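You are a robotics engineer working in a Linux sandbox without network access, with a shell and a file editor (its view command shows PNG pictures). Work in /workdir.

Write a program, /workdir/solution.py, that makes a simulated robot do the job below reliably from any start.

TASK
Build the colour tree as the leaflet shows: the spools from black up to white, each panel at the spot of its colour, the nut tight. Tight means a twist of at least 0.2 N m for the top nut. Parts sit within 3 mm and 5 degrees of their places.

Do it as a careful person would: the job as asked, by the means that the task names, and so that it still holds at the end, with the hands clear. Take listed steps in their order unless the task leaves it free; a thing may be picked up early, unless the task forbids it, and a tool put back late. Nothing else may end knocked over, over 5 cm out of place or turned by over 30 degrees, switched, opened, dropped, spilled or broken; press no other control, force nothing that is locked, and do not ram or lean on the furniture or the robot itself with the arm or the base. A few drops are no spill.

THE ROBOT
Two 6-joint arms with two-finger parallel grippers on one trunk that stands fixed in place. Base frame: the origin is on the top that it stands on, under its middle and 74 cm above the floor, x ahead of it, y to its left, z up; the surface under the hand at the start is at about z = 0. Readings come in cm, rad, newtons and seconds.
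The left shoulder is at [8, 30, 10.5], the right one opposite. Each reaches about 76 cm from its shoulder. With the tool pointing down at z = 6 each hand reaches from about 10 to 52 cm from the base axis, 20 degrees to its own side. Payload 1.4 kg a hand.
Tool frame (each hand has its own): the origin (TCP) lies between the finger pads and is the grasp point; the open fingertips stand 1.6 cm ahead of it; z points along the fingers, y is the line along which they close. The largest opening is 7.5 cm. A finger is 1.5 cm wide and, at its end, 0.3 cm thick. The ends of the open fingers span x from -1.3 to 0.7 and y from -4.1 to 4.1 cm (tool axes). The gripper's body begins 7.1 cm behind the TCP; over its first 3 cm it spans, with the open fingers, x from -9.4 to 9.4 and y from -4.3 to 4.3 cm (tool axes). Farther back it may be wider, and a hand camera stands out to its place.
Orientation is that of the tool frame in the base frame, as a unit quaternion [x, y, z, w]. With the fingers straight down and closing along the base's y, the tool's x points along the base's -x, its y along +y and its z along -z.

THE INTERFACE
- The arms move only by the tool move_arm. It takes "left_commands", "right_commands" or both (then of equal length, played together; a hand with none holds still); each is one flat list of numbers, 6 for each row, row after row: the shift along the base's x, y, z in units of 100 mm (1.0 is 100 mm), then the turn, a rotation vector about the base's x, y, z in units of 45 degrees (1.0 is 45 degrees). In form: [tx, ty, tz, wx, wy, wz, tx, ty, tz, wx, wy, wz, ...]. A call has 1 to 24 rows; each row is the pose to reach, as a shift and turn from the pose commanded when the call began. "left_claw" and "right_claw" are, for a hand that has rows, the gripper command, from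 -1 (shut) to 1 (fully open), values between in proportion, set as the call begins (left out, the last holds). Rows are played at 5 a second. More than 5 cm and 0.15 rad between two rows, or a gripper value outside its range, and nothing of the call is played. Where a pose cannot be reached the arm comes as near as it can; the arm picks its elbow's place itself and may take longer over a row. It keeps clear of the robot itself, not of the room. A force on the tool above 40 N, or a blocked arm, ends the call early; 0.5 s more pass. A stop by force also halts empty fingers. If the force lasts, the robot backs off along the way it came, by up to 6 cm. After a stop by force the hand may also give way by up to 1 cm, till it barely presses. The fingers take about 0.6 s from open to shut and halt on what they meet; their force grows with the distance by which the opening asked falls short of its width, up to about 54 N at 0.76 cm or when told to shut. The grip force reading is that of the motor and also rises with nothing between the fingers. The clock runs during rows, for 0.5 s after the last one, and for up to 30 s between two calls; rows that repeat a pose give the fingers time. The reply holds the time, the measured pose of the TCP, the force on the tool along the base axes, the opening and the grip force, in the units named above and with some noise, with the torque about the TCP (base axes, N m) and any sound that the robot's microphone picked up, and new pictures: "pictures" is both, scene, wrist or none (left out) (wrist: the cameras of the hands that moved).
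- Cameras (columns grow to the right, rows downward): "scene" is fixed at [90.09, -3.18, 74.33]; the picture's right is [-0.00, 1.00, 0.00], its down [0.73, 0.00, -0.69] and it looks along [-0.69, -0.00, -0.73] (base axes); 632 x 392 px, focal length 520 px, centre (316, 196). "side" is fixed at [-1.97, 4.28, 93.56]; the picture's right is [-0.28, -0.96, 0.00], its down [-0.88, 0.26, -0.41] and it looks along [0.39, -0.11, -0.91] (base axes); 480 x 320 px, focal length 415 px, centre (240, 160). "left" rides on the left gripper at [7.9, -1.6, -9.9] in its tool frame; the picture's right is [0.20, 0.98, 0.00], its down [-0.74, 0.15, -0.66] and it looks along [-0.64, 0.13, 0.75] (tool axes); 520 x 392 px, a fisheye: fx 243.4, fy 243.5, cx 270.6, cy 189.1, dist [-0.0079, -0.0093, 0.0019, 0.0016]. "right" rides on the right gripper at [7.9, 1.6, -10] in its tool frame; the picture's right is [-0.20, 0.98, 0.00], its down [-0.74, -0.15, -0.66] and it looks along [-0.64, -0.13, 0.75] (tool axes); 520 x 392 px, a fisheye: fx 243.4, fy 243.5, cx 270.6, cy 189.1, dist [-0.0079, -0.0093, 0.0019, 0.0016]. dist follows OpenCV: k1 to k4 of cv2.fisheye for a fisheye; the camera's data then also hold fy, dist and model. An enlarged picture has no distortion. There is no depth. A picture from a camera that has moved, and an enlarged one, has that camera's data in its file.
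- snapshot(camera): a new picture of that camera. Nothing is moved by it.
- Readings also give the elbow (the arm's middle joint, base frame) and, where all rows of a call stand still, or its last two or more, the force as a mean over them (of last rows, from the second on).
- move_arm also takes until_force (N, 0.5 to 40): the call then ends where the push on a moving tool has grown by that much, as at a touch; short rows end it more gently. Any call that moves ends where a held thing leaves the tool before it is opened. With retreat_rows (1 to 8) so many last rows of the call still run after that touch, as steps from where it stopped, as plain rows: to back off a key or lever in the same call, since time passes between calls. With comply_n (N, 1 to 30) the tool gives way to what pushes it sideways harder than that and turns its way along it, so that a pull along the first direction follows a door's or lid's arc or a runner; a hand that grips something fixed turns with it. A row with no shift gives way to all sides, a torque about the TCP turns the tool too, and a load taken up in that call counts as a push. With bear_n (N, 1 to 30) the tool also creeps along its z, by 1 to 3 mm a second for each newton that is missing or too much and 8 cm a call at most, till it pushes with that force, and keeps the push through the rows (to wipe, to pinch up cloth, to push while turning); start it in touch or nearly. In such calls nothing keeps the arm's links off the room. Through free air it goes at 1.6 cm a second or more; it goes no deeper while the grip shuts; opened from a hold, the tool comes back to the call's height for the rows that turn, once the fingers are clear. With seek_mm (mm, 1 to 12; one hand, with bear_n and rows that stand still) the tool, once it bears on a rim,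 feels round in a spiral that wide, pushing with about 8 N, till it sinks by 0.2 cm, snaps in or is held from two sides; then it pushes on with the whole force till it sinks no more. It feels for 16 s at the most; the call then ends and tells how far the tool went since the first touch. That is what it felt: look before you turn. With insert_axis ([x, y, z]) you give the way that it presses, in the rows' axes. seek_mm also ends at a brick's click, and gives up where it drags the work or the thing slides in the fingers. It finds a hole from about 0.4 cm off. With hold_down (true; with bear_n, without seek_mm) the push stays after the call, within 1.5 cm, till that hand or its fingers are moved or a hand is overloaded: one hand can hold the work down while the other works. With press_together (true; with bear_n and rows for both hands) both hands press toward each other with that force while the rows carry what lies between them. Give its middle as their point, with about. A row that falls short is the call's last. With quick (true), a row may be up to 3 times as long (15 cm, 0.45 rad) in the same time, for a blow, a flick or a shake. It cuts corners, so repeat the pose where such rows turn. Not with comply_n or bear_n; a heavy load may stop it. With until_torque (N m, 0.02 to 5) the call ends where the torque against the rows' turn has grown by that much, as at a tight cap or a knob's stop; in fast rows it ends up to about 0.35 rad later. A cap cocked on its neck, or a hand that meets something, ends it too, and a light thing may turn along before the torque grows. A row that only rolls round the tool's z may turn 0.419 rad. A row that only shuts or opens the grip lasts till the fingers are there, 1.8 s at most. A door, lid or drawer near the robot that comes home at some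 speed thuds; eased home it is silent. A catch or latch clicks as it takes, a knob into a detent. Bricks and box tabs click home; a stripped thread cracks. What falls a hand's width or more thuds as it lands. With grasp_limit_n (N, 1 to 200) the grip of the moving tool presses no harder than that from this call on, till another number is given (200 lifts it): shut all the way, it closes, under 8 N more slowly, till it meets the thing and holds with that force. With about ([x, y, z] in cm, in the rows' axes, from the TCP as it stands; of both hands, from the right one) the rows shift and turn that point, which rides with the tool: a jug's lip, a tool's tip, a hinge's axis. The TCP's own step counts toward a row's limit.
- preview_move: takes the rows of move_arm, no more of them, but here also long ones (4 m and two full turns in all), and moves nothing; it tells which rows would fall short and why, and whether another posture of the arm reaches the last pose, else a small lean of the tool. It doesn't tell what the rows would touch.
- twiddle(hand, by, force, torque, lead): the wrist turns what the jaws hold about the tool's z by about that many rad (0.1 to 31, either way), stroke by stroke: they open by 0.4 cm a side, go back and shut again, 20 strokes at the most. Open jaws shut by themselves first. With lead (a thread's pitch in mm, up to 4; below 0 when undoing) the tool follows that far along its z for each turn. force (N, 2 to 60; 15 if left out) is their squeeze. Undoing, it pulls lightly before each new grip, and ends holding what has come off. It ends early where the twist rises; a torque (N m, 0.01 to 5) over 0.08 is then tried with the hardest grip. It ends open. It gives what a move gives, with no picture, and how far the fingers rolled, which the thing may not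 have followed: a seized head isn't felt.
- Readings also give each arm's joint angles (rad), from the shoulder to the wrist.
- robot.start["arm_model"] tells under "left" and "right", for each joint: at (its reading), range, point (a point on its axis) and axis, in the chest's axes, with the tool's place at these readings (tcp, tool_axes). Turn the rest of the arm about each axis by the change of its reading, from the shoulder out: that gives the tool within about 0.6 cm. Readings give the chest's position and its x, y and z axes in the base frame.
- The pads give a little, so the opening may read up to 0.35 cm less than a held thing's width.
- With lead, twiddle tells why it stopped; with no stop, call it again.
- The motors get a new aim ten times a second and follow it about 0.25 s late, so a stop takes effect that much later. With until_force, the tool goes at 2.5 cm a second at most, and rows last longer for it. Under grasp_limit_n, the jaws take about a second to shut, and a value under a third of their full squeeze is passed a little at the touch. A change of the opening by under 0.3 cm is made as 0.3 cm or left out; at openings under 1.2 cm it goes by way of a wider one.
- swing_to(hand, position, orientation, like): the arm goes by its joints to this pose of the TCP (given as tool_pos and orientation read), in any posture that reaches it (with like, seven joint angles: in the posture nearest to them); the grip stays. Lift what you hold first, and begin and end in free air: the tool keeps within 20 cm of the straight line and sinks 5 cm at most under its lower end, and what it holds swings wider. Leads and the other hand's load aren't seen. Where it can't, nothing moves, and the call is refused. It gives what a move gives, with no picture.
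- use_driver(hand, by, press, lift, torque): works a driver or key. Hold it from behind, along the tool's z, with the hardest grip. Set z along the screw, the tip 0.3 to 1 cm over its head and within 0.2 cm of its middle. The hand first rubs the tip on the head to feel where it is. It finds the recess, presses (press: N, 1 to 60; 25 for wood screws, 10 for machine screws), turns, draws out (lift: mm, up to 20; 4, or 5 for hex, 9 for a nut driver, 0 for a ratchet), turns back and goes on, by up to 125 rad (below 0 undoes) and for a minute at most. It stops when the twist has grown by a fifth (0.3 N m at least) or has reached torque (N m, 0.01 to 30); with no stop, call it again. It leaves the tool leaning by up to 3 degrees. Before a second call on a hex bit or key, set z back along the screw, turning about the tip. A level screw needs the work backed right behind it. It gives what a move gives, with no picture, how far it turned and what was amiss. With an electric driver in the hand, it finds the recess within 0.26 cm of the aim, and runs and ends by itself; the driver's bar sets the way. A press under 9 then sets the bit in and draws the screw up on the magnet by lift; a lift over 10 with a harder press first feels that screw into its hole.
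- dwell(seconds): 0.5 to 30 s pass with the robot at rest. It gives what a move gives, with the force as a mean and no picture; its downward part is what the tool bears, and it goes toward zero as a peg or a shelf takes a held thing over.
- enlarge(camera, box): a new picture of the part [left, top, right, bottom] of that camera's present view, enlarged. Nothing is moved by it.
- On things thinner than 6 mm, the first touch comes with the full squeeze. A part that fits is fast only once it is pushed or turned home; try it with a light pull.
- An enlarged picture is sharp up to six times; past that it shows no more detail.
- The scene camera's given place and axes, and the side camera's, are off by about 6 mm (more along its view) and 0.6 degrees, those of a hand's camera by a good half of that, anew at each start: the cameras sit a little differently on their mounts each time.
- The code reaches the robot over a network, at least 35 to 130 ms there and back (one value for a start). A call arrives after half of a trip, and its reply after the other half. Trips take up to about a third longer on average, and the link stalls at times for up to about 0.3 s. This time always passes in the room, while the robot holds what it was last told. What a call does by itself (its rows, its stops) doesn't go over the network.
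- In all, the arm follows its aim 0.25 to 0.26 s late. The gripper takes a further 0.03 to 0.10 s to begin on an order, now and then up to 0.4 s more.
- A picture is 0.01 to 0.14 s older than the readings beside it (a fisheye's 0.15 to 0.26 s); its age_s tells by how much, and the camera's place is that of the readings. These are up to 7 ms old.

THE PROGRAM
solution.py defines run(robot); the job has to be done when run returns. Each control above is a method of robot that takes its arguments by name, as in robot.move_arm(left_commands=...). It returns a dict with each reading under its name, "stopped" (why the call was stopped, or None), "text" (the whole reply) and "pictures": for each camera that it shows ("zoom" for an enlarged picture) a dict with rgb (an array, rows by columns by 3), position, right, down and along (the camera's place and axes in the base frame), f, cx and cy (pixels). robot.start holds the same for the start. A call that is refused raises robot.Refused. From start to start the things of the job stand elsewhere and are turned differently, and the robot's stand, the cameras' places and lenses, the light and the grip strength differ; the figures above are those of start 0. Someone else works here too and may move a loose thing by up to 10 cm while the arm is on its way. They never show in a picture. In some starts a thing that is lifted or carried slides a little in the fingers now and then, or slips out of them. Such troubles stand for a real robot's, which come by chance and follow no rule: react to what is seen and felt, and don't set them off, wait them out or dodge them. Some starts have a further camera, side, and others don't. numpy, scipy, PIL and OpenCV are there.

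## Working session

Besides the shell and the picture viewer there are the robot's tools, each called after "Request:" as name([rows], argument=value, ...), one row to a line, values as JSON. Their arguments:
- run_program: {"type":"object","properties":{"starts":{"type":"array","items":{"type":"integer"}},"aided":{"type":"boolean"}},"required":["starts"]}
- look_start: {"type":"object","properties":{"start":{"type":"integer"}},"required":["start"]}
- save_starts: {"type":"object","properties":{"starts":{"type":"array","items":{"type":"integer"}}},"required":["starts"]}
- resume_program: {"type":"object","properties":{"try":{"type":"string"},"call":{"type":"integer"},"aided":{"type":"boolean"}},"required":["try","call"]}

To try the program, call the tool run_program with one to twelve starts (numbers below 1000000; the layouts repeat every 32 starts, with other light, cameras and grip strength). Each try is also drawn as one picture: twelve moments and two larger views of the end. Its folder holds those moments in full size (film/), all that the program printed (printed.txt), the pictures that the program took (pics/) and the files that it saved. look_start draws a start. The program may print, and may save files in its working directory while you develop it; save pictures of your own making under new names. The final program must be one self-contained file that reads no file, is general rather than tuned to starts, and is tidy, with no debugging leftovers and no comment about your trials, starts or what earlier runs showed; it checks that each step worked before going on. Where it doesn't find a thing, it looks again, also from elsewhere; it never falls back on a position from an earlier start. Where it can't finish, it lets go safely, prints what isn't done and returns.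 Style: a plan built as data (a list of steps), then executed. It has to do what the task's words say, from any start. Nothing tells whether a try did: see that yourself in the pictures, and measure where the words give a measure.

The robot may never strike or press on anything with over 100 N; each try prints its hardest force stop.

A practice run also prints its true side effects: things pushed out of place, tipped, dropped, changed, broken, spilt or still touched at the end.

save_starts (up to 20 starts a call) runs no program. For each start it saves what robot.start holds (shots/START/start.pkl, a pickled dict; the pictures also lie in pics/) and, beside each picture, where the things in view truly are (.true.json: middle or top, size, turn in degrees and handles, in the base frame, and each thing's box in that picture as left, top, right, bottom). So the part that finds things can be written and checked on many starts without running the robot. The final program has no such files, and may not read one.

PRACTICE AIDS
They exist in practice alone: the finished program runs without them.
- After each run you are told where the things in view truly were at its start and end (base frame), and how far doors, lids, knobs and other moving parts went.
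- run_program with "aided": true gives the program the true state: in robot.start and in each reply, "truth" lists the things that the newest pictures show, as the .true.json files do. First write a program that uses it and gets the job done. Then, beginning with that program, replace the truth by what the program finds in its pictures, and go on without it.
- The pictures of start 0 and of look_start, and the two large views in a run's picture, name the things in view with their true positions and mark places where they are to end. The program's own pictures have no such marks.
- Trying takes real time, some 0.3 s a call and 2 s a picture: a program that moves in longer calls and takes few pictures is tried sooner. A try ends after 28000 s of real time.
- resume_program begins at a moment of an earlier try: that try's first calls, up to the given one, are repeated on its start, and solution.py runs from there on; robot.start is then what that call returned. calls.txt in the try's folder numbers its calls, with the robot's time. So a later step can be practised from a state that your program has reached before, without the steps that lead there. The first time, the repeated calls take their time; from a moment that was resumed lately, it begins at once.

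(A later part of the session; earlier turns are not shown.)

```bash
cd /workdir && cat src/h_skills.py
```

```text
# ---------------------------------------------------------------- looking at a thing

def grip_doubt(arm):
    """A held part lies flat between the pads, but it may have slid or turned along them."""
    tool = arm.tool()
    return doubt(arm.held(), [0.4, 0.15, 0.4], np.radians([1, 4, 1]), tool[:3, 3], tool[:3, :3])


def look(cameras, name, T, own):
    """The fit of a part that is believed to be at T, give or take `own`, by the cameras that have it in sight."""
    points = corners(name, T)
    sightings = [(camera.pictures(points), camera.doubt(T)) for camera in cameras if camera.sight(points, name) > 0.4]
    return agree(sightings, model_of(name), T, own, cameras[0].scene.blockers(name))


def locate(arm, name, T, own):
    """The pose of a part as a hand near it has it. The hand sees a panel edge-on, so other cameras help."""
    helped = look(arm.scene.fixed, name, T, own) if name in COLOURS else Fit(T, own)
    views = arm.pictures(corners(name, helped.T))
    found = fit(views, model_of(name), helped.T, arm.doubt(helped.T) + helped.cov, arm.scene.blockers(name))
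    if not (found.good or helped.good and found.support > 0.3 and found.count > 100):
        raise Trouble('it is not where it was')
    return found.T


def gripping(arm):
    return abs(arm.width() - arm.span) < 0.25


def check_width(arm):
    if not gripping(arm):
        raise Trouble('it is not between the fingers')


def check_grip(arm):
    """Makes sure that the part is still in the hand, and measures how it lies there."""
    check_width(arm)
    with contextlib.suppress(Trouble):
        arm.grip = inv(arm.tool()) @ locate(arm, arm.load, arm.held(), grip_doubt(arm))
    return arm.held()


def post_observer(arm, name, T, points, novelty=0.0):
    """Brings a hand's camera to where it sees these points of a part at T, and a panel from the side."""
    q, eyes = arm.vantages(points.mean(0), 20, 55, 0.35)
    solids = arm.scene.things(name) + arm.scene.other(arm).solids(name)
    way = at(inv(T), eyes)
    worth = np.abs(unit(way)[:, 1]).clip(0, 0.6) - 0.01 * norm(way, axis=1)
    worth += novelty * norm(eyes - arm.aimed().eye, axis=1).clip(0, 20)
    seen = np.array([1 - hidden(points, eye, solids).mean() for eye in eyes])
    if seen.any():
        arm.travel(q[np.argmax(seen + worth)], margin=3.5)


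def review_grip(arm):
    """Measures with the other hand's help how a part lies in the hand, where it may have slid far."""
    other, name, T = arm.scene.other(arm), arm.load, arm.held()
    post_observer(other, name, T, corners(name, T))
    found = look([other, *arm.scene.fixed], name, T, 10 * grip_doubt(arm) + arm.doubt(T))
    other.park()
    arm.grip = inv(arm.tool()) @ locate(arm, name, found.T, found.cov)


def measure(name, T, cov, focus, cameras):
    """Where a part near T is against the foot, by each of the cameras that sees the focus points."""
    scene, sightings = cameras[0].scene, []
    foot = scene.lying['foot']
    for camera in cameras:
        if camera is scene.holder(name) or camera.sight(focus, name) > 0.3:
            regions = [np.r_[corners(name, T), corners('foot', foot)], corners(name, T)]
            views = camera.pictures(*regions, *[focus] * (not np.array_equal(focus, regions[1])))
            anchor = views and camera.register(views)
            if anchor:
                depth = np.r_[0, 0, 0, 0.004 * (T[:3, 3] - views[0].eye)]
                sightings.append((views, carried(anchor.cov, foot, T) + doubt(T, 0.02, 0.1 * DEG) + np.outer(depth, depth)))
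    found = agree(sightings, model_of(name), T, cov, scene.blockers(name))
    if not found.good:
        raise Trouble('the cameras do not see it where it should be')
    return found.T


def watch(arm, focus, anew=False):
    """Measures where the held part is. If that fails, or if asked, the other hand looks on from a new place."""
    name, other = arm.load, arm.scene.other(arm)
    check_width(arm)
    if anew:
        post_observer(other, name, arm.held(), focus, novelty=0.02)
    cameras = [arm] + [other] * (not other.parked()) + arm.scene.fixed
    try:
        T = measure(name, arm.held(), grip_doubt(arm) + arm.doubt(arm.held()), focus, cameras)
    except Trouble:
        if anew:
            raise
        return watch(arm, focus, anew=True)
    arm.grip = inv(arm.tool()) @ T
    return T


# ---------------------------------------------------------------- taking a part

def squeeze(arm, name, hold, force):
    arm.span = thickness(name, hold) - 0.1
    if abs(arm.jaws(0, grasp_limit_n=force) - arm.span) > 0.3:
        raise Trouble('the fingers did not get hold of it')


def close_on(arm, name, T, hold):
    arm.settle(approach(name, T, hold) @ pose(Z) if name in COLOURS else backed(T @ hold, 3), 0.3)
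    arm.settle(T @ hold, 0.2, 1.3 * DEG)
    squeeze(arm, name, hold, 200 if name in COLOURS else 35)
    arm.load, arm.grip = name, inv(arm.tool()) @ T


def slot_is_empty(arm, T):
    """Whether the slot of a stand lies open at T, as far as any camera can tell."""
    scene, model, told = arm.scene, model_of('empty slot'), []
    for camera in (arm, *scene.fixed):
        if len(Samples(camera.aimed(), model, T, scene.blockers()).uv) > 10:
            views = camera.pictures(at(T, 1.6 * Z + 2.5 * BEVELS))
            own = doubt(T, [0.3, 0.3, 0.05], np.radians([0.1, 0.1, 2]))
            told.append(fit(views, model, T, camera.doubt(T) + own, scene.blockers()).support > 0.5)
            if told[-1]:
                break
    return any(told) or not told


def draw_out(arm, T):
    """Pulls a panel out of its stand, which is light and comes along if the tab is canted."""
    for cant in (0, 2, -2):
        tool = T @ pose(R=rx(cant * DEG)) @ inv(arm.grip)
        if cant:
            arm.settle(tool, 0.3)
        arm.glide(shifted(tool, 3.5 * Z), 0.4)
        if slot_is_empty(arm, T):
            return
        arm.glide(shifted(tool, 0.6 * Z), 0.4)
        if arm.strained():
            return arm.glide(shifted(tool, 3.5 * Z))
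        arm.glide(tool)
    let_go(arm, T)
    raise Trouble('it sticks in its stand')


def grasp(arm, name, hold, slack=SLACK):
    scene, T = arm.scene, arm.scene.lying[name]
    own = resting_doubt(name, T, 0.6)
    scene.misses[name] += 1
    arm.jaws(opening_for(name, hold, slack))
    if name in COLOURS:
        post_observer(arm, name, T, corners(name, T))
        found = look([arm], name, T, resting_doubt(name, T, 1.2))
        if found.count > 80 and (not found.good or norm(gap(found.T, T)[3:]) > 2):
            raise Trouble('it is not where it was')
        T, own = found.T, found.cov + doubt(T, 0.2, 0.3 * DEG)
    arm.go(approach(name, straightened(T), hold))
    scene.lying[name] = locate(arm, name, T, own)
    close_on(arm, name, straightened(scene.lying[name]), hold)
    del scene.tried[name], scene.misses[name]


def take(arm, name, hold, slack=SLACK):
    grasp(arm, name, hold, slack)
    T = straightened(arm.scene.lying.pop(name))
    if name in COLOURS and standing(T):
        draw_out(arm, T)
    else:
        arm.glide(shifted(arm.tool(), 3.5 * Z), 0.6)
    check_grip(arm)


def hand_over(giver):
    name, taker = giver.load, giver.scene.other(giver)
    for _ in range(3):
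        hold, place = choose_meeting(giver, taker)
        giver.go(place @ inv(giver.grip))
        if norm(gap(check_grip(giver), place)[3:]) < 1:
            break
    taker.jaws(PANEL_OPENING)
    taker.go(approach(name, giver.held(), hold))
    T = locate(taker, name, giver.held(), giver.doubt(giver.held()) + grip_doubt(giver))
    close_on(taker, name, T, hold)
    giver.load = None
    giver.jaws(opening_for(name, inv(giver.grip)))
    giver.glide(approach(name, giver.held(), inv(giver.grip)))
    giver.park()
    return taker


# ---------------------------------------------------------------- putting a part in its place

STROKE, HOVER = 1.3, 0.35
# Where a part is tried, one place after another, from where the cameras see its mouth.
TAPS = [side * np.array(way) for way in ((0, 0.12), (0, 0.24), (0.15, 0.06), (0.15, -0.18), (0, 0.36)) for side in (0, 1, -1)]


def stroke(arm, aim):
    """Lifts the hand and lowers it to an aim, always alike, so that the joints' friction and play act alike."""
    arm.slide(aim, STROKE * np.array([0.6, 0.9, 0.9, 0.7, 0.5, 0.3, 0.15, 0.05, 0, 0]))


def steer(arm, T):
    """Mends the aim, stroke by stroke, until the readings have the held part at T."""
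    for count in range(4):
        miss = gap(T, arm.held())
        askew = norm(miss[:3]) > 1.3 * DEG
        if norm(miss[3:5]) < 0.04 + 0.015 * count and abs(miss[5]) < 0.12 and not askew:
            return
        aim = swung(arm.aim, miss[:3] * askew, (arm.aim @ arm.grip)[:3, 3])
        stroke(arm, shifted(aim, miss[3:] * (0.7 if count else 0.9)))


def taps(arm, T, push, focus):
    """Sets the held part over the mouth T of its place and pushes it down, again and again at nearby spots,
    with a new view after every third. After each push it tells by how much the hand was held back."""
    arm.glide(shifted(T, STROKE * Z) @ inv(arm.grip), keep=0)
    aim = shifted(arm.aim, -0.75 * STROKE * Z)
    for count, offset in enumerate(TAPS):
        hover = T @ pose((*offset, HOVER))
        stroke(arm, aim)
        steer(arm, hover)
        for anew in (count > 0 and count % 3 == 0, False, False):
            believed = arm.held()
            surprise = norm(gap(watch(arm, focus, anew), believed)[3:])
            steer(arm, hover)
            if surprise < 0.15:
                break
        aim, before = arm.aim, arm.held()[2, 3]
        arm.slide(aim, np.linspace(0, -HOVER - push, 7)[1:])
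        yield HOVER + push - (before - arm.held()[2, 3])
        arm.slide(arm.aim, [0.5, 1.0, 1.5])
    raise Trouble('it does not go in')


def enter(arm, T, focus):
    """Taps the held part on the mouth T of its place until it sinks in freely."""
    next(lag for lag in taps(arm, T, 0.65, focus) if lag < 0.26)
    arm.grip = inv(arm.tool()) @ shifted(T, (arm.held()[2, 3] - T[2, 3]) * Z)


def let_go(arm, T, opening=None):
    arm.jaws(opening or opening_for(arm.load, inv(arm.grip)))
    arm.scene.lying[arm.load], arm.load = T, None
    arm.withdraw()


def play_of(name, place):
    """The doubt about a part that has been let go at its place."""
    return doubt(place, [0.05, 0.05, 0.3], np.radians([2, 1, 0.6] if name in COLOURS else 0.3), axes=place[:3, :3])


def inspect(scene, name):
    """Measures a part that has been let go on the tree, with a hand's camera brought near if need be."""
    T = scene.place_of(name)
    points, side = corners(name, T), int(T[1, 3] < scene.lying['foot'][1, 3] + 0.01)
    scene.built.discard(name)
    for observer in (None, scene.arms[side], scene.arms[1 - side]):
        if observer:
            scene.other(observer).park()
            post_observer(observer, name, T, points, novelty=0.02)
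        with contextlib.suppress(Trouble):
            if observer or max(arm.sight(points, name) for arm in scene.arms) > 0.5:
                scene.lying[name] = measure(name, T, play_of(name, T), points, scene.arms + scene.fixed)
                return scene.lying[name]
    raise Trouble('it is not to be seen in its place')


def sits_well(scene, name, within=0.24):
    T = inv(scene.place_of(name)) @ inspect(scene, name)
    off = at(T, middle_of(name)) - middle_of(name)
    well = norm(off) < within and abs(off[2]) < 0.2 and norm(rotvec(T[:3, :3])) < 4.5 * DEG
    if well:
        scene.built.add(name)
    return well


def rod_axis(arm, name, hold):
    """The foot's frame, turned about the rod so that the hold suits the arm best."""
    return arm.scene.lying['foot'] @ YAWS[rod_merit(arm, name, hold).argmax()]


def bring_over_tip(arm, tip):
    """Brings the held part over the rod's tip, and tells which points to watch there."""
    focus = at(tip, 0.5 * Z + 1.2 * BEVELS)
    arm.go(shifted(tip, 1.8 * Z) @ inv(arm.grip))
    watch(arm, focus)
    return focus


def put_on_rod(arm):
    scene, name = arm.scene, arm.load
    axis = rod_axis(arm, name, inv(arm.grip))
    tip = shifted(axis, ROD_TOP * Z)
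    enter(arm, tip, bring_over_tip(arm, tip))
    scene.other(arm).park()
    heights = np.arange(ROD_TOP - 0.8, SEAT[name] + 0.15, -0.2)
    tools = np.array([shifted(axis, z * Z) @ inv(arm.grip) for z in heights])
    q = posture(arm.base(), tools)
    good = (arm.room(q) > 0) & (arm.clearance(q, scene.things() + [TABLE], opening_for(name)) > 0.3)
    last = np.argmin(np.r_[good, False]) - 1
    for k in range(last % 10, last + 1, 10):
        arm.glide(tools[k])
    let_go(arm, scene.place_of(name))


def sway(arm, slot):
    """How far to the side the middle of the panel between the open fingers lies from its place, if that is seen."""
    name = arm.load
    arm.pause()
    with contextlib.suppress(Trouble):
        T = measure(name, slot, play_of(name, slot), corners(name, slot), [arm, *arm.scene.fixed])
        return at(inv(slot) @ T, middle_of(name))[1]
    return 0


def press_home(arm):
    """Pushes the held panel to its slot's floor and lets it go.
    The slot has play, so the panel may tip against one wall; then it is gripped and let go anew."""
    slot, things = arm.scene.place_of(arm.load), arm.scene.things()
    arm.slide(arm.aim, np.linspace(0, slot[2, 3] - arm.held()[2, 3] - 0.15, 6)[1:])
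    opening = next((width for width in (PANEL_OPENING, 2.6, 2.2)
                    if arm.clearance(arm.joints()[None], things, width)[0] > 0.5), PANEL_RELEASE)
    for _ in range(8):
        arm.jaws(opening)
        aside = sway(arm, slot)
        if abs(aside) < 0.15:
            break
        arm.slide(shifted(arm.aim, -0.25 * aside * slot[:3, 1]), [0.3, 0.6, 0.3, 0, 0])
        arm.jaws(0)
    let_go(arm, slot, opening)


def put_in_slot(arm):
    scene, name = arm.scene, arm.load
    slot = scene.place_of(name)
    mouth = shifted(slot, (FOOT_H - SLOT_FLOOR) * Z)
    focus = at(mouth, list(itertools.product((-1.9, 0, 1.9), (-0.4, 0.4), (0.1, 1.5))))
    arm.go(slot_entry(slot) @ inv(arm.grip))
    post_observer(scene.other(arm), name, slot, focus)
    watch(arm, focus)
    enter(arm, mouth, focus)
    press_home(arm)


def true_up(scene, colour):
    """Takes hold of a panel again while it leans in its slot or stands too high, as far as a hand gets at it."""
    slot, (holds, worth) = scene.place_of(colour), panel_holds(colour)
    for _ in range(3):
        if sits_well(scene, colour):
            return
        merits = [pick_merit(arm, colour, slot, holds) + slot_merit(arm, colour, holds) + worth for arm in scene.arms]
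        try:
            arm, hold = best_pick(scene, colour, slot, holds, merits)
        except Cramped:
            break
        grasp(arm, colour, hold)
        press_home(arm)
    if not sits_well(scene, colour):
        if not sits_well(scene, colour, within=0.5):
            raise Trouble('it does not sit in its place')
        print(f'The {colour} panel is in its slot, but leans against one wall of it.')


# ---------------------------------------------------------------- bringing a part within reach

def set_down(arm, places):
    """Lowers the held part to the table at the best of these resting poses, and lets it go."""
    name, hold = arm.load, inv(arm.grip)
    places = places.reshape(-1, 4, 4)
    merits = pick_merit(arm, name, places, hold) - 0.01 * norm(places[:, :3, 3] - arm.held()[:3, 3], axis=1)
    if not np.isfinite(merits).any():
        raise Trouble('there is no free place for it')
    T = places[merits.argmax()]
    arm.scene.other(arm).park()
    arm.go(shifted(T, 3 * Z) @ hold)
    arm.settle(shifted(T, 0.1 * Z) @ hold, 0.2)
    let_go(arm, T)


def put_aside(arm):
    """Sets the held turned part down in the open. If it is toppled, the hand leans so as to turn it toward upright."""
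    scene, name = arm.scene, arm.load
    axes, tilts, worth = outcomes(name, inv(arm.grip))
    places = (free_places(scene, name)[:, None] @ YAWS).reshape(-1, 4, 4)
    ease = np.minimum(*(pick_merit(arm, name, places, leaning(LEANS[k], 1)) for k in (0, -1)))
    ease -= 0.02 * norm(places[:, :3, 3] - arm.held()[:3, 3], axis=1)
    turns = np.array([pose(R=rz(a * DEG)) for a in ((-90, 90) if by_ends(inv(arm.grip)) else (0,))])
    places = (places[np.argsort(-ease)[:30], None] @ turns).reshape(-1, 4, 4)
    places = places @ np.array([grounded(name, R) for R in axes])[:, None]
    best = (worth + pick_merit(arm, name, places, inv(arm.grip)).max(1)).argmax()
    set_down(arm, places[best])
    T = scene.lying[name]
    rest = grounded(name, rz(heading(T[:3, 2])) @ ry(tilts[best]))
    scene.lying[name] = shifted(rest, at(T, middle_of(name)) * (1, 1, 0))


def move_aside(scene, name):
    arm, hold = choose_loose_pick(scene, name)
    take(arm, name, hold, TIGHT_SLACK)
    put_aside(arm)


def drag_out(scene, name):
    """Presses the shut fingertips lightly on a part and draws it out of its corner."""
    arm, hold, way = choose_drag(scene, name)
    T = scene.lying[name]
    scene.fallen.add(name)
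    scene.misses[name] += 1
    arm.jaws(0)
    arm.go(approach(name, T, hold))
    T = locate(arm, name, T, resting_doubt(name, T, 0.6))
    arm.settle(shifted(T @ hold, 0.7 * Z), 0.2)
    for _ in range(8):
        arm.slide(arm.aim, [-0.25, -0.25])
        if arm.force()[2] > 8:
            break
    arm.glide(shifted(arm.tool(), way), 0.4)
    scene.lying[name] = shifted(T, way)
    del scene.tried[name], scene.misses[name]
    arm.glide(shifted(arm.tool(), 0.8 * Z), keep=0)
    arm.withdraw()
    survey(scene)


# ---------------------------------------------------------------- the nut

PITCH, NUT_GRIP, TWIST = 0.125, 35, 0.3


def swing(arm, axis, z, hold, end, **options):
    """Takes the hand round the rod to one end of a stroke, in step with a nut at the height z."""
    now = heading((inv(axis) @ arm.tool() @ inv(hold))[:3, 0])
    angles = np.linspace(now, end, int(abs(end - now) / 0.11) + 2)[1:]
    arm.play(posture(arm.base(), np.array([axis @ pose(z * Z, rz(a)) @ hold for a in angles])), **options)


def start_on_thread(arm):
    """Sets the held nut on the rod's tip and gives it its first stroke."""
    axis = rod_axis(arm, 'nut', inv(arm.grip))
    tip = axis @ pose(ROD_TOP * Z, rz(SWING))
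    focus = bring_over_tip(arm, tip)
    next(lag for lag in taps(arm, tip, 0.45, focus) if watch(arm, focus)[2, 3] < tip[2, 3] - 0.035)
    arm.scene.other(arm).park()
    z = arm.held()[2, 3]
    arm.scene.lying['nut'], arm.load = shifted(axis, z * Z), None
    swing(arm, axis, z - 0.15, inv(arm.grip), -SWING)
    arm.jaws(opening_for('nut'))
    arm.withdraw()


def nut_height(arm, z):
    """The height of the nut on its thread, which is thought to be z."""
    scene = arm.scene
    T = shifted(scene.lying['foot'], z * Z)
    scene.built.discard('nut')
    scene.lying['nut'] = measure('nut', T, doubt(T, [0.03, 0.03, 0.3], 0.3 * DEG), corners('nut', T), [arm, *scene.fixed])
    return scene.lying['nut'][2, 3] - scene.lying['foot'][2, 3]


def screw_down(arm, hold):
    """Turns the nut stroke by stroke, until it is down and the twist has stopped two strokes running."""
    axis, opening = rod_axis(arm, 'nut', hold), opening_for('nut')
    first = axis @ pose(R=rz(SWING)) @ hold
    arm.jaws(opening)
    arm.go(shifted(backed(first, 3), (ROD_TOP + 1) * Z))
    z, stops = nut_height(arm, np.clip(arm.scene.lying['nut'][2, 3], SEAT['nut'], ROD_TOP)), 0
    arm.settle(shifted(first, z * Z), 0.2)
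    for count in range(45):
        squeeze(arm, 'nut', hold, NUT_GRIP)
        try:
            swing(arm, axis, z - 0.1, hold, -SWING, until_torque=TWIST)
            stops, z = 0, z - PITCH * SWING / np.pi
        except Stopped:
            stops += 1
        arm.jaws(opening)
        if stops or count % 4 == 3:
            z = nut_height(arm, z)
        if stops > 1:
            if z > SEAT['nut'] + 0.1:
                raise Trouble('it jams before it is down')
            arm.scene.built.add('nut')
            return arm.withdraw()
        swing(arm, axis, z, hold, SWING)
    raise Trouble('it does not get tight')
```

```bash
cd /workdir && cat src/j_plan.py; cat src/g_grasp.py
```

```text
# ---------------------------------------------------------------- the steps

def raise_hands(scene):
    for arm in scene.arms:
        arm.rise()


def pick_up(scene, name):
    arm, hold = (choose_panel_pick if name in COLOURS else choose_round_pick)(scene, name)
    take(arm, name, hold)


def get_hold(scene, name):
    """Gets a part into a hand. One that is toppled or cramped is first brought into the open.
    The first means that there is room for is used; after repeated misses, the next one."""
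    for _ in range(8):
        if scene.holder(name):
            return scene.holder(name)
        if name not in scene.lying:
            raise Trouble('it is not to be found')
        upright = standing(scene.lying[name])
        means = [pick_up] + [drag_out] * (not upright) if name in COLOURS else [pick_up] * upright + [move_aside, drag_out]
        first = max(0, scene.misses[name] - 1) % len(means)
        for attempt in means[first:] + means[:first]:
            with contextlib.suppress(Cramped):
                attempt(scene, name)
                break
        else:
            break
    raise Trouble('no hand can reach it')


def fetch_round(scene, name):
    """Gets a turned part into a hand that can put it on the rod; from afar, by way of the table's middle."""
    for _ in range(4):
        arm = get_hold(scene, name)
        if rod_merit(arm, name, inv(arm.grip)).max() > 0:
            return arm
        places = free_places(scene, name)
        places = places[(pick_merit(arm, name, places[:, None] @ YAWS, inv(arm.grip)) > 0.8).any(1)][::2]
        if len(places):
            values = np.array([round_values(scene, name, T)[1].max() for T in places])
            set_down(arm, places[values >= values.max() - 0.15][:, None] @ YAWS)
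        else:
            put_aside(arm)
    raise Trouble('no hand gets it to the rod')


def fetch_panel(scene, colour):
    """Gets a panel into a hand that can put it in its slot, passing it from hand to hand as often as that needs."""
    arm = get_hold(scene, colour)
    enough = min(0.3, panel_values(scene, colour, 0).max() - HAND_OVER_COST)
    for _ in range(5):
        if not by_edges(colour, inv(arm.grip)) and slot_merit(arm, colour, inv(arm.grip)) > enough:
            return arm
        arm = hand_over(arm)
        check_grip(arm)
    raise Trouble('no hand gets it to its slot')


def thread_on(scene, name):
    if not scene.placed(name):
        put_on_rod(fetch_round(scene, name))
    if not sits_well(scene, name):
        raise Trouble('it does not sit in its place')


def plug_in(scene, colour):
    if not scene.placed(colour):
        put_in_slot(fetch_panel(scene, colour))
    true_up(scene, colour)


def screw_on(scene, name):
    if not scene.placed(name):
        start_on_thread(fetch_round(scene, name))
    holds = shifted(round_holds(name), 0.35 * Z)
    merits = np.array([rod_merit(arm, name, holds).max(-1) for arm in scene.arms])
    side, k = np.unravel_index(merits.argmax(), merits.shape)
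    scene.arms[1 - side].park()
    screw_down(scene.arms[side], holds[k])


def clear_hands(scene):
    for arm in scene.arms:
        arm.park()


Step = collections.namedtuple('Step', 'title action part', defaults=[None])
PLAN = [Step('raise the hands', raise_hands),
        Step('find the parts', survey),
        *(Step(f'put the {name} spool on the rod', thread_on, name) for name in SPOOLS),
        *(Step(f'put the {colour} panel in its slot', plug_in, colour)
          for colour in ('yellow', 'orange', 'red', 'purple', 'blue', 'green')),
        Step('put the disc on the rod', thread_on, 'disc'),
        Step('screw the nut on tight', screw_on, 'nut'),
        *(Step(f'see that the {colour} panel still stands upright', plug_in, colour) for colour in COLOURS),
        Step('clear the hands', clear_hands)]
ATTEMPTS = 9
# What calls for another attempt: trouble at the table, or pictures that leave nothing to compute with.
SETBACKS = Trouble, ValueError, LookupError, ArithmeticError, cv2.error


# ---------------------------------------------------------------- carrying out the plan

def back_off(arm):
    """Gets a hand clear after trouble. It keeps its part only if that is still in the fingers and free to lift."""
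    name = arm.load
    if name:
        balls = load_balls(name)
        caught = clearance(at(arm.held(), balls[:, :3]), 0, arm.scene.things()) < -0.3
        if gripping(arm) and not caught:
            return arm.glide(shifted(arm.tool(), 2.5 * Z), keep=0)
        arm.scene.lying[name], arm.load = arm.held(), None
        arm.scene.fallen.add(name)
    arm.jaws(min(FULL_OPENING, arm.width() + 1.5))
    arm.withdraw()


def regain_footing(scene):
    """After trouble: backs the hands off, looks at the whole table anew, and at how a part lies in a hand."""
    for arm in sorted(scene.arms, key=lambda arm: bool(arm.load)):
        with contextlib.suppress(Trouble):
            back_off(arm)
    survey(scene)
    for arm in scene.arms:
        if arm.load:
            review_grip(arm)


def carry_out(scene, step):
    for attempt in range(ATTEMPTS):
        try:
            if attempt:
                regain_footing(scene)
            if step.part is None:
                step.action(scene)
            else:
                step.action(scene, step.part)
            return True
        except (*SETBACKS, scene.robot.Refused) as trouble:
            print(f'Trouble with "{step.title}": {trouble}')
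    return False


def give_up(scene, steps):
    """Puts what the hands hold on the table, draws them back, and tells what is left undone."""
    for arm in scene.arms:
        with contextlib.suppress(*SETBACKS, scene.robot.Refused):
            if arm.load:
                sides = [pose(R=ry(a * DEG)) for a in ((0, 90, 180, 270) if arm.load in COLOURS else (0,))]
                sides = np.array([shifted(T, -corners(arm.load, T)[:, 2].min() * Z) for T in sides])
                set_down(arm, free_places(scene, arm.load)[:, None, None] @ YAWS[:, None] @ sides)
            arm.park()
    print('Not done:', '; '.join(step.title for step in steps))


def next_step(scene, steps):
    """The first of the steps, unless it is for a panel that cannot be taken before its neighbours are gone."""
    panels = itertools.takewhile(lambda step: step.action is plug_in, steps)
    return next((step for step in panels if not hemmed_in(scene, step.part)), steps[0])


def run(robot):
    scene, steps = Scene(robot), list(PLAN)
    while steps:
        step = next_step(scene, steps)
        if not carry_out(scene, step):
            return give_up(scene, steps)
        steps.remove(step)
    print('The colour tree is built.')


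# ---------------------------------------------------------------- choosing how to hold a part
# A hold is the tool's pose in the part's frame. A way is a few tool poses that must all be free.

YAW_STEP = 12 * DEG
YAWS = pose(R=np.array([rz(k * YAW_STEP) for k in range(30)]))
# The nut is turned in strokes that swing the leaning hand so far to each side.
SWING = 4 * YAW_STEP
TIP_ABOVE = dict(dict.fromkeys(SPOOLS, 0.25), disc=0.0, nut=0.2)
# The leans (degrees) that a hand can take close to the table.
LEANS = (-35, -28, -20, -10, 0, 15, 30, 40, 46)
PANEL_OPENING, PANEL_RELEASE = 3.0, 1.8
# How much wider than a turned part the fingers open: usually, and where it is narrow.
SLACK, TIGHT_SLACK = 2.2, 1.4
HAND_OVER_COST = 0.8


def by_edges(name, holds):
    return name in COLOURS and np.abs(holds[..., 0, 1]).max() > 0.7


def by_ends(holds):
    return np.abs(holds[..., 2, 1]).max() > 0.7


def thickness(name, hold):
    """How wide a part is between the fingers."""
    if name in RADIUS:
        return HEIGHT[name] if by_ends(hold) else 2 * RADIUS[name]
    return 2 * hold[0, 3] + TAB_W if by_edges(name, hold) else THICK


def opening_for(name, holds=np.eye(4), slack=SLACK):
    if name in RADIUS:
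        return min(FULL_OPENING, thickness(name, holds) + slack)
    return FULL_OPENING if by_edges(name, holds) else PANEL_OPENING


def leaning(tilt, z):
    """The tool leaning by so many degrees from straight down, with its fingertips' lowest corner at the height z."""
    R = ry(np.pi - tilt * DEG)
    return pose(z * Z - R @ (np.interp(tilt, (-12, 10), (-0.7, 0.6)), 0, FINGERTIP), R)


def round_holds(name):
    """Holds with the fingertips just over the table, leaning more or less."""
    return np.array([leaning(tilt, TIP_ABOVE[name]) for tilt in (10, 18, 25, 31, 37, 42, 0, -12, -24, -35)])


def loose_holds(name, T):
    """Sets of holds on a turned part that lies at T any way up, each with its worth:
    across its axis or, if it is on its side, by its two ends; low down, or higher up."""
    floor, on_side = corners(name, T)[:, 2].min(), abs(T[2, 2]) < 0.3
    for ends, share in itertools.product(range(1 + on_side), (0.17, 0.7)):
        x, y, z = at(T, HEIGHT[name] / 2 * Z if ends else middle_of(name))
        below = pose((x, y, floor), rz(heading(T[:3, 2]) + ends * np.pi / 2))
        hands = np.array([leaning(tilt, share * (z - floor)) for tilt in LEANS])
        holds = inv(T) @ below @ YAWS[::len(YAWS) // 2 if tipped(T) else 1] @ hands[:, None]
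        yield holds.reshape(-1, 4, 4), 0.5 * ends - 1.3 * share


def outcomes(name, holds):
    """If a turned part is set down by these holds with the hand at each of its leans:
    the part's axes, the tilt at which it then comes to rest, and what that is worth."""
    axes = np.array([leaning(tilt, 0)[:3, :3] for tilt in LEANS]) @ holds[..., None, :3, :3].swapaxes(-1, -2)
    tilt = np.arccos((axes[..., 2, 2] if name == 'nut' else np.abs(axes[..., 2, 2])).clip(-1, 1))
    rest = np.radians(RESTS[name])[np.abs(tilt[..., None] - np.radians(RESTS[name])).argmin(-1)]
    return axes, rest, -1.3 * rest - 3.2 * np.abs(tilt - rest)


def backed(tools, distance):
    """Where the tool stands before it moves in to a hold, and after it has let go."""
    return tools @ pose(-distance * Z)


@functools.lru_cache
def panel_holds(colour):
    """Holds with both pads well on the panel's faces, and what each is worth for pushing it home."""
    upper = itertools.product((-60, -45, -30, -15, -7, 0, 8, 15, 22, 30, 37, 44, 50, 56, 63, 75),
                              np.arange(-1, 5, 0.8), (13, 12.7, 12.2, 11.4, 10.4, 9.4, 8.7, 8.2, 7.1))
    lower = itertools.product((-135, -90, 90, 135, 180), (-0.5, 1.5), (1.5, 3, 5, 8))
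    holds = np.array([pose((x, 0, z), ry(np.pi - a * DEG) @ rz(roll))
                      for a, x, z in (*upper, *lower) for roll in (0, np.pi)])
    pads = at(holds, [(0, 0, 1.3), (-1.1, 0, 0.2), (0.5, 0, 0.2), (0, 0, -0.3)])
    on_face = (clearance(pads[:, :, None], 0, SHAPE[colour]) < 0.01).all(-1)
    body = hand_solids(PANEL_OPENING, 0)[4:] + [box((6, -3, -13), (11, 3, -8))]
    balls = load_balls(colour)
    free = clearance(at(np.linalg.inv(holds), balls[:, :3]), balls[:, 3], body)
    depth = (clearance(at(holds, [(-0.5, 0, -1.3), (-0.5, 0, -2.2)])[:, :, None], 0, SHAPE[colour]) < 0.01).sum(-1)
    worth = 0.08 * depth - 0.1 * (np.abs(holds[:, 0, 3]) - 0.5).clip(0) - 0.25 * (1.3 - free).clip(0)
    return holds[on_face & (free > 0.7)], worth[on_face & (free > 0.7)]


@functools.lru_cache
def edge_holds(colour):
    """Holds across a panel's narrower rows, for when its faces are out of reach, and what each is worth."""
    holds, worth = [], []
    for (low, high), side, roll in itertools.product(panel_boxes(colour), (-90, 90), (-90, 90)):
        width = high[0] - low[0]
        balls = hand_balls(width + 0.8, 0)
        for z in np.arange(low[2] + 0.6, high[2] - 0.5, 0.6) if width < FULL_OPENING - 1 else ():
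            face = pose((low[0] + width / 2, 0, z), rx(side * DEG) @ rz(roll * DEG))
            flush = [(leaning(tilt, -0.35), -abs(tilt) / 80) for tilt in (-24, -18, -12, 0, 10, 20, 30)]
            deep = [(pose(R=ry(np.pi - tilt * DEG)) @ pose((0.2, 0, -0.8)), 0.3) for tilt in range(-75, 76, 15)]
            for hold, value in flush + deep:
                if clearance(at(face @ hold, balls[:, :3]), balls[:, 3], SHAPE[colour]) > 0.2:
                    holds.append(face @ hold)
                    worth.append(value - 0.04 * abs(z - 6))
    return np.array(holds), np.array(worth)


def beside(colour, hold, holds):
    """For each of the holds on a panel's faces, whether a second hand has room there while one hand is at `hold`."""
    hand = hand_solids(opening_for(colour, hold), 0) + [box((6, -3, -13), (10.5, 3, -8.3))]
    room = np.ones(len(holds), bool)
    for balls in (hand_balls(PANEL_OPENING, 0)[::9], hand_balls(PANEL_OPENING, 0)):
        if room.any():
            room[room] = clearance(at(inv(hold) @ holds[room], balls[:, :3]), balls[:, 3], hand, 1.3) > 1.1
    return room


@functools.lru_cache
def hold_pairs(colour):
    holds = panel_holds(colour)[0]
    return np.array([beside(colour, hold, holds) for hold in holds])


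def merit(arm, ways, solids, opening, graze=0.0):
    """For each way, how comfortably the arm follows it: up to 1.5, or -inf if it cannot.
    The hand's outline, which is drawn generously, may graze the solids by so much."""
    q = posture(arm.base(), np.stack(np.broadcast_arrays(*ways), -3))
    room = arm.room(q).min(-1) / 0.12
    free, off = np.zeros(room.shape), np.zeros(room.shape)
    if (room > 0).any():
        free[room > 0] = arm.clearance(q[room > 0], solids, opening).min(-1)
        off[room > 0] = arm.clearance(q[room > 0], arm.keep_out(), opening).min(-1)
    least = np.minimum(room, np.interp(free, (-graze, 0.5, 1), (0, 0.5, 1)))
    worth = least.clip(0, 1) + 0.06 * room.clip(0, 4) + 0.1 * free.clip(0, 2.5) - 0.08 * (3 - off).clip(0)
    return np.where(least > 0.05, worth, -np.inf)


def best_pick(scene, name, T, holds, merits):
    """The arm and hold of the highest merit that the controller allows, rather not like one tried at that place."""
    merits, tools = np.reshape(merits, (2, -1)), T @ holds
    for _ in range(40):
        worth = merits.copy()
        for side, tool in scene.tried[name]:
            apart = norm(tools[:, :3] - tool[:3], axis=1) @ (1, 1, 1, 0.1)
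            worth[side] -= 0.7 * np.exp(-(apart / 0.7) ** 2)
        side, k = np.unravel_index(worth.argmax(), worth.shape)
        if np.isinf(worth[side, k]):
            break
        scene.tried[name].append((side, tools[k]))
        scene.arms[1 - side].park()
        if scene.arms[side].allowed(approach(name, T, holds[k]), tools[k]):
            return scene.arms[side], holds[k]
        merits[side, k] = -np.inf
    raise Cramped('no hand can reach it')


def obstacles(arm, name):
    return arm.scene.things(name) + arm.scene.fixtures


def approach(name, T, holds):
    """From where the hand looks at a part at T before it moves in: its fingers are clear of the part there."""
    if name not in COLOURS:
        return shifted(backed(T @ holds, 3), 3 * Z)
    distances = np.arange(5, 12.0)
    tips = at(holds[..., None, :, :] @ pose(-distances[:, None] * Z), [(0, 0, FINGERTIP), (-2, 0, 0), (-4, 0, -2), (-6, 0, -4)])
    return T @ holds @ pose(-distances[(clearance(tips, 0, SHAPE[name]) > 1.8).argmax(-1)][..., None] * Z)


def pick_merit(arm, name, T, holds, slack=SLACK):
    """The merit of taking a part at T by each of the holds. Only the fingertips may touch the table."""
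    tools, opening = T @ holds, opening_for(name, holds, slack)
    merits = merit(arm, [approach(name, T, holds), tools, shifted(tools, 3 * Z)], obstacles(arm, name), opening)
    balls = hand_balls(opening, arm.camera_y)
    heights = at(tools, balls[:, :3])[..., 2] - balls[:, 3]
    return np.where((heights > np.interp(balls[:, 2], (-6, 1), (0.7, -0.45))).all(-1), merits, -np.inf)


def slot_entry(slot):
    """Where a panel begins its way into the slot: above it and a little away from the trunk."""
    return slot @ pose((1.5, 0, FOOT_H - SLOT_FLOOR + 1.3))


def slot_merit(arm, colour, holds):
    slot = arm.scene.place_of(colour)
    ways = [slot_entry(slot) @ holds, shifted(slot @ holds, 2.9 * Z), slot @ holds, backed(slot @ holds, 2.5)]
    return merit(arm, ways, obstacles(arm, colour) + [TABLE], PANEL_RELEASE, graze=0.4)


def rod_merit(arm, name, holds):
    """For each hold, and each turn of the part about the rod."""
    tools = arm.scene.lying['foot'] @ YAWS @ holds[..., None, :, :]
    ways = [shifted(tools, z * Z) for z in (ROD_TOP + 1.8, max(SEAT[name], 12.2))]
    solids = [s for s in obstacles(arm, name) if norm(s.centre[:2] - arm.scene.lying['foot'][:2, 3]) > 0.5]
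    merits = merit(arm, ways, solids, opening_for(name))
    return minimum_filter1d(merits, 2 * round(SWING / YAW_STEP) + 1, mode='wrap') if name == 'nut' else merits


def panel_values(scene, colour, hand_overs):
    """For each arm and hold, how good the best way into the slot is, with so many hand-overs at most."""
    holds, worth = panel_holds(colour)
    values = np.array([slot_merit(arm, colour, holds) + worth for arm in scene.arms])
    for _ in range(hand_overs):
        passed = np.where(hold_pairs(colour), values[::-1, None], -np.inf).max(-1)
        values = np.maximum(values, np.minimum(passed, 1.5) + 0.5 * worth - HAND_OVER_COST)
    return values


def hemmed_in(scene, colour):
    """Whether a panel that is still to be built in lies where no hand has room to take it."""
    if colour not in scene.lying or scene.placed(colour):
        return False
    merits = (pick_merit(arm, colour, straightened(scene.lying[colour]), holds)
              for holds, _ in (panel_holds(colour), edge_holds(colour)) for arm in scene.arms)
    return not any(np.isfinite(merit).any() for merit in merits)


def choose_panel_pick(scene, colour):
    """The arm and hold for a panel: by its faces if they can be reached, else by its edges."""
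    T, holds = straightened(scene.lying[colour]), panel_holds(colour)[0]
    with contextlib.suppress(Cramped):
        picks = np.array([pick_merit(arm, colour, T, holds) for arm in scene.arms])
        for hand_overs in (0, 3):
            total = picks + panel_values(scene, colour, hand_overs)
            if total.max() > 3 - HAND_OVER_COST:
                break
        return best_pick(scene, colour, T, holds, total)
    holds, worth = edge_holds(colour)
    return best_pick(scene, colour, T, holds, [pick_merit(arm, colour, T, holds) + worth for arm in scene.arms])


def choose_meeting(giver, taker):
    """The taker's hold on the giver's panel, and the panel's pose in free air for the hand-over."""
    scene, colour, given = giver.scene, giver.load, inv(giver.grip)
    holds = panel_holds(colour)[0]
    values = np.where(beside(colour, given, holds), panel_values(scene, colour, 2)[scene.arms.index(taker)], -np.inf)
    rng, n = scene.dice, 5000
    places = pose(rng.uniform((20, -14, 24), (38, 14, 38), (n, 3)), Rotation.random(n, rng).as_matrix()) @ pose(-7 * Z)
    solids = scene.things() + scene.fixtures
    gives = merit(giver, [places @ given, approach(colour, places, given)], solids, opening_for(colour, given))
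    places, gives = places[gives > 1.2], gives[gives > 1.2]
    for _ in range(min(200, np.isfinite(values).sum())):
        k = values.argmax()
        takes = merit(taker, [places @ holds[k], approach(colour, places, holds[k])], solids, PANEL_OPENING)
        total = gives + takes - 0.01 * places[:, 2, 3]
        for j in np.argsort(-total)[:min(8, (takes > 1.1).sum())]:
            other = giver.solids(colour, posture(giver.base(), places[j] @ given))
            way = np.array([places[j] @ holds[k], approach(colour, places[j], holds[k])])
            if taker.clearance(posture(taker.base(), way), other, PANEL_OPENING).min() > 0.6:
                return holds[k], places[j]
        values -= 0.4 * (norm(holds[:, :3, :3] - holds[k, :3, :3], axis=(1, 2)) < 0.01)
        values[k] = -np.inf
    raise Trouble('there is no way to hand it over')


def round_values(scene, name, T):
    """For each arm and hold of a turned part at T: the merit of the pick, and that of the whole way to the rod."""
    holds = round_holds(name)
    picks = np.array([pick_merit(arm, name, T, YAWS @ holds[:, None]) for arm in scene.arms])
    return picks, picks + [rod_merit(arm, name, holds).max(-1, keepdims=True) for arm in scene.arms]


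def choose_round_pick(scene, name):
    """The arm and hold for a turned part. A pick that does not lead to the rod costs a second one."""
    picks, totals = round_values(scene, name, scene.lying[name])
    second = max(rod_merit(arm, name, round_holds(name)).max() for arm in scene.arms) - HAND_OVER_COST
    holds = (YAWS @ round_holds(name)[:, None]).reshape(-1, 4, 4)
    return best_pick(scene, name, scene.lying[name], holds, np.maximum(totals, picks + second))


def choose_loose_pick(scene, name):
    """The arm and hold for a turned part that is toppled or cramped, rather one by which it can be set upright."""
    T, sets = scene.lying[name], list(loose_holds(name, scene.lying[name]))
    merits = [pick_merit(arm, name, T, holds, TIGHT_SLACK) + outcomes(name, holds)[2].max(-1) + worth
              for arm in scene.arms for holds, worth in sets]
    return best_pick(scene, name, T, np.concatenate([holds for holds, _ in sets]), merits)


def free_places(scene, name):
    """Upright poses on the open table, where either hand has room to come by."""
    points = np.array(list(itertools.product(range(16, 46, 3), range(-44, 45, 4), [0])), float)
    room = clearance(points[:, None] + Z, RADIUS.get(name, 7), scene.things(name) + scene.fixtures, 6)
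    return pose(points[room > min(4.5, room.max() - 1)])


def choose_drag(scene, name):
    """The arm, the hold of its shut fingertips on top of a part, and the way along which to draw that into the open."""
    T, balls, solids = scene.lying[name], load_balls(name), obstacles(scene.arms[0], name)
    middles = at(T, panel_boxes(name).mean(1) if name in COLOURS else [middle_of(name)])
    columns = middles[:, None] + np.arange(0, 3, 0.05)[:, None] * Z
    tops = middles + 0.05 * (clearance(columns[:, :, None], 0, moved(SHAPE[name], T)) > 0).argmax(1)[:, None] * Z
    hands = YAWS @ np.array([leaning(tilt, 0) for tilt in (-42, *LEANS, 54)])[:, None]
    tools = (pose(tops)[:, None, None] @ hands).reshape(-1, 4, 4)
    ways = 5 * YAWS[:, :3, 0]
    walls = [solid for solid in solids if solid.corners[:, 2].max() > corners(name, T)[:, 2].min() + 0.5]
    room = clearance(at(T, balls[:, :3]) + np.linspace(0, ways, 6)[:, :, None], balls[:, 3], walls)
    worth = room[-1] - 0.5 * norm(tops.mean(0) + ways[:, None] - free_places(scene, name)[:, :3, 3], axis=-1).min(1)
    worth[room.min(0) < min(room[0, 0], 0.3) - 0.1] = -np.inf
    for k in np.argsort(-worth)[:min(6, np.isfinite(worth).sum())]:
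        way = [approach(name, T, inv(T) @ tools), *(shifted(tools, step) for step in np.linspace(0, ways[k], 3))]
        with contextlib.suppress(Cramped):
            merits = [merit(arm, way, solids + [TABLE], 0) - 0.1 * norm(tools[:, :3, 3] - tops.mean(0), axis=1)
                      for arm in scene.arms]
            return *best_pick(scene, name, T, inv(T) @ tools, merits), ways[k]
    raise Cramped('no hand can reach it')
```

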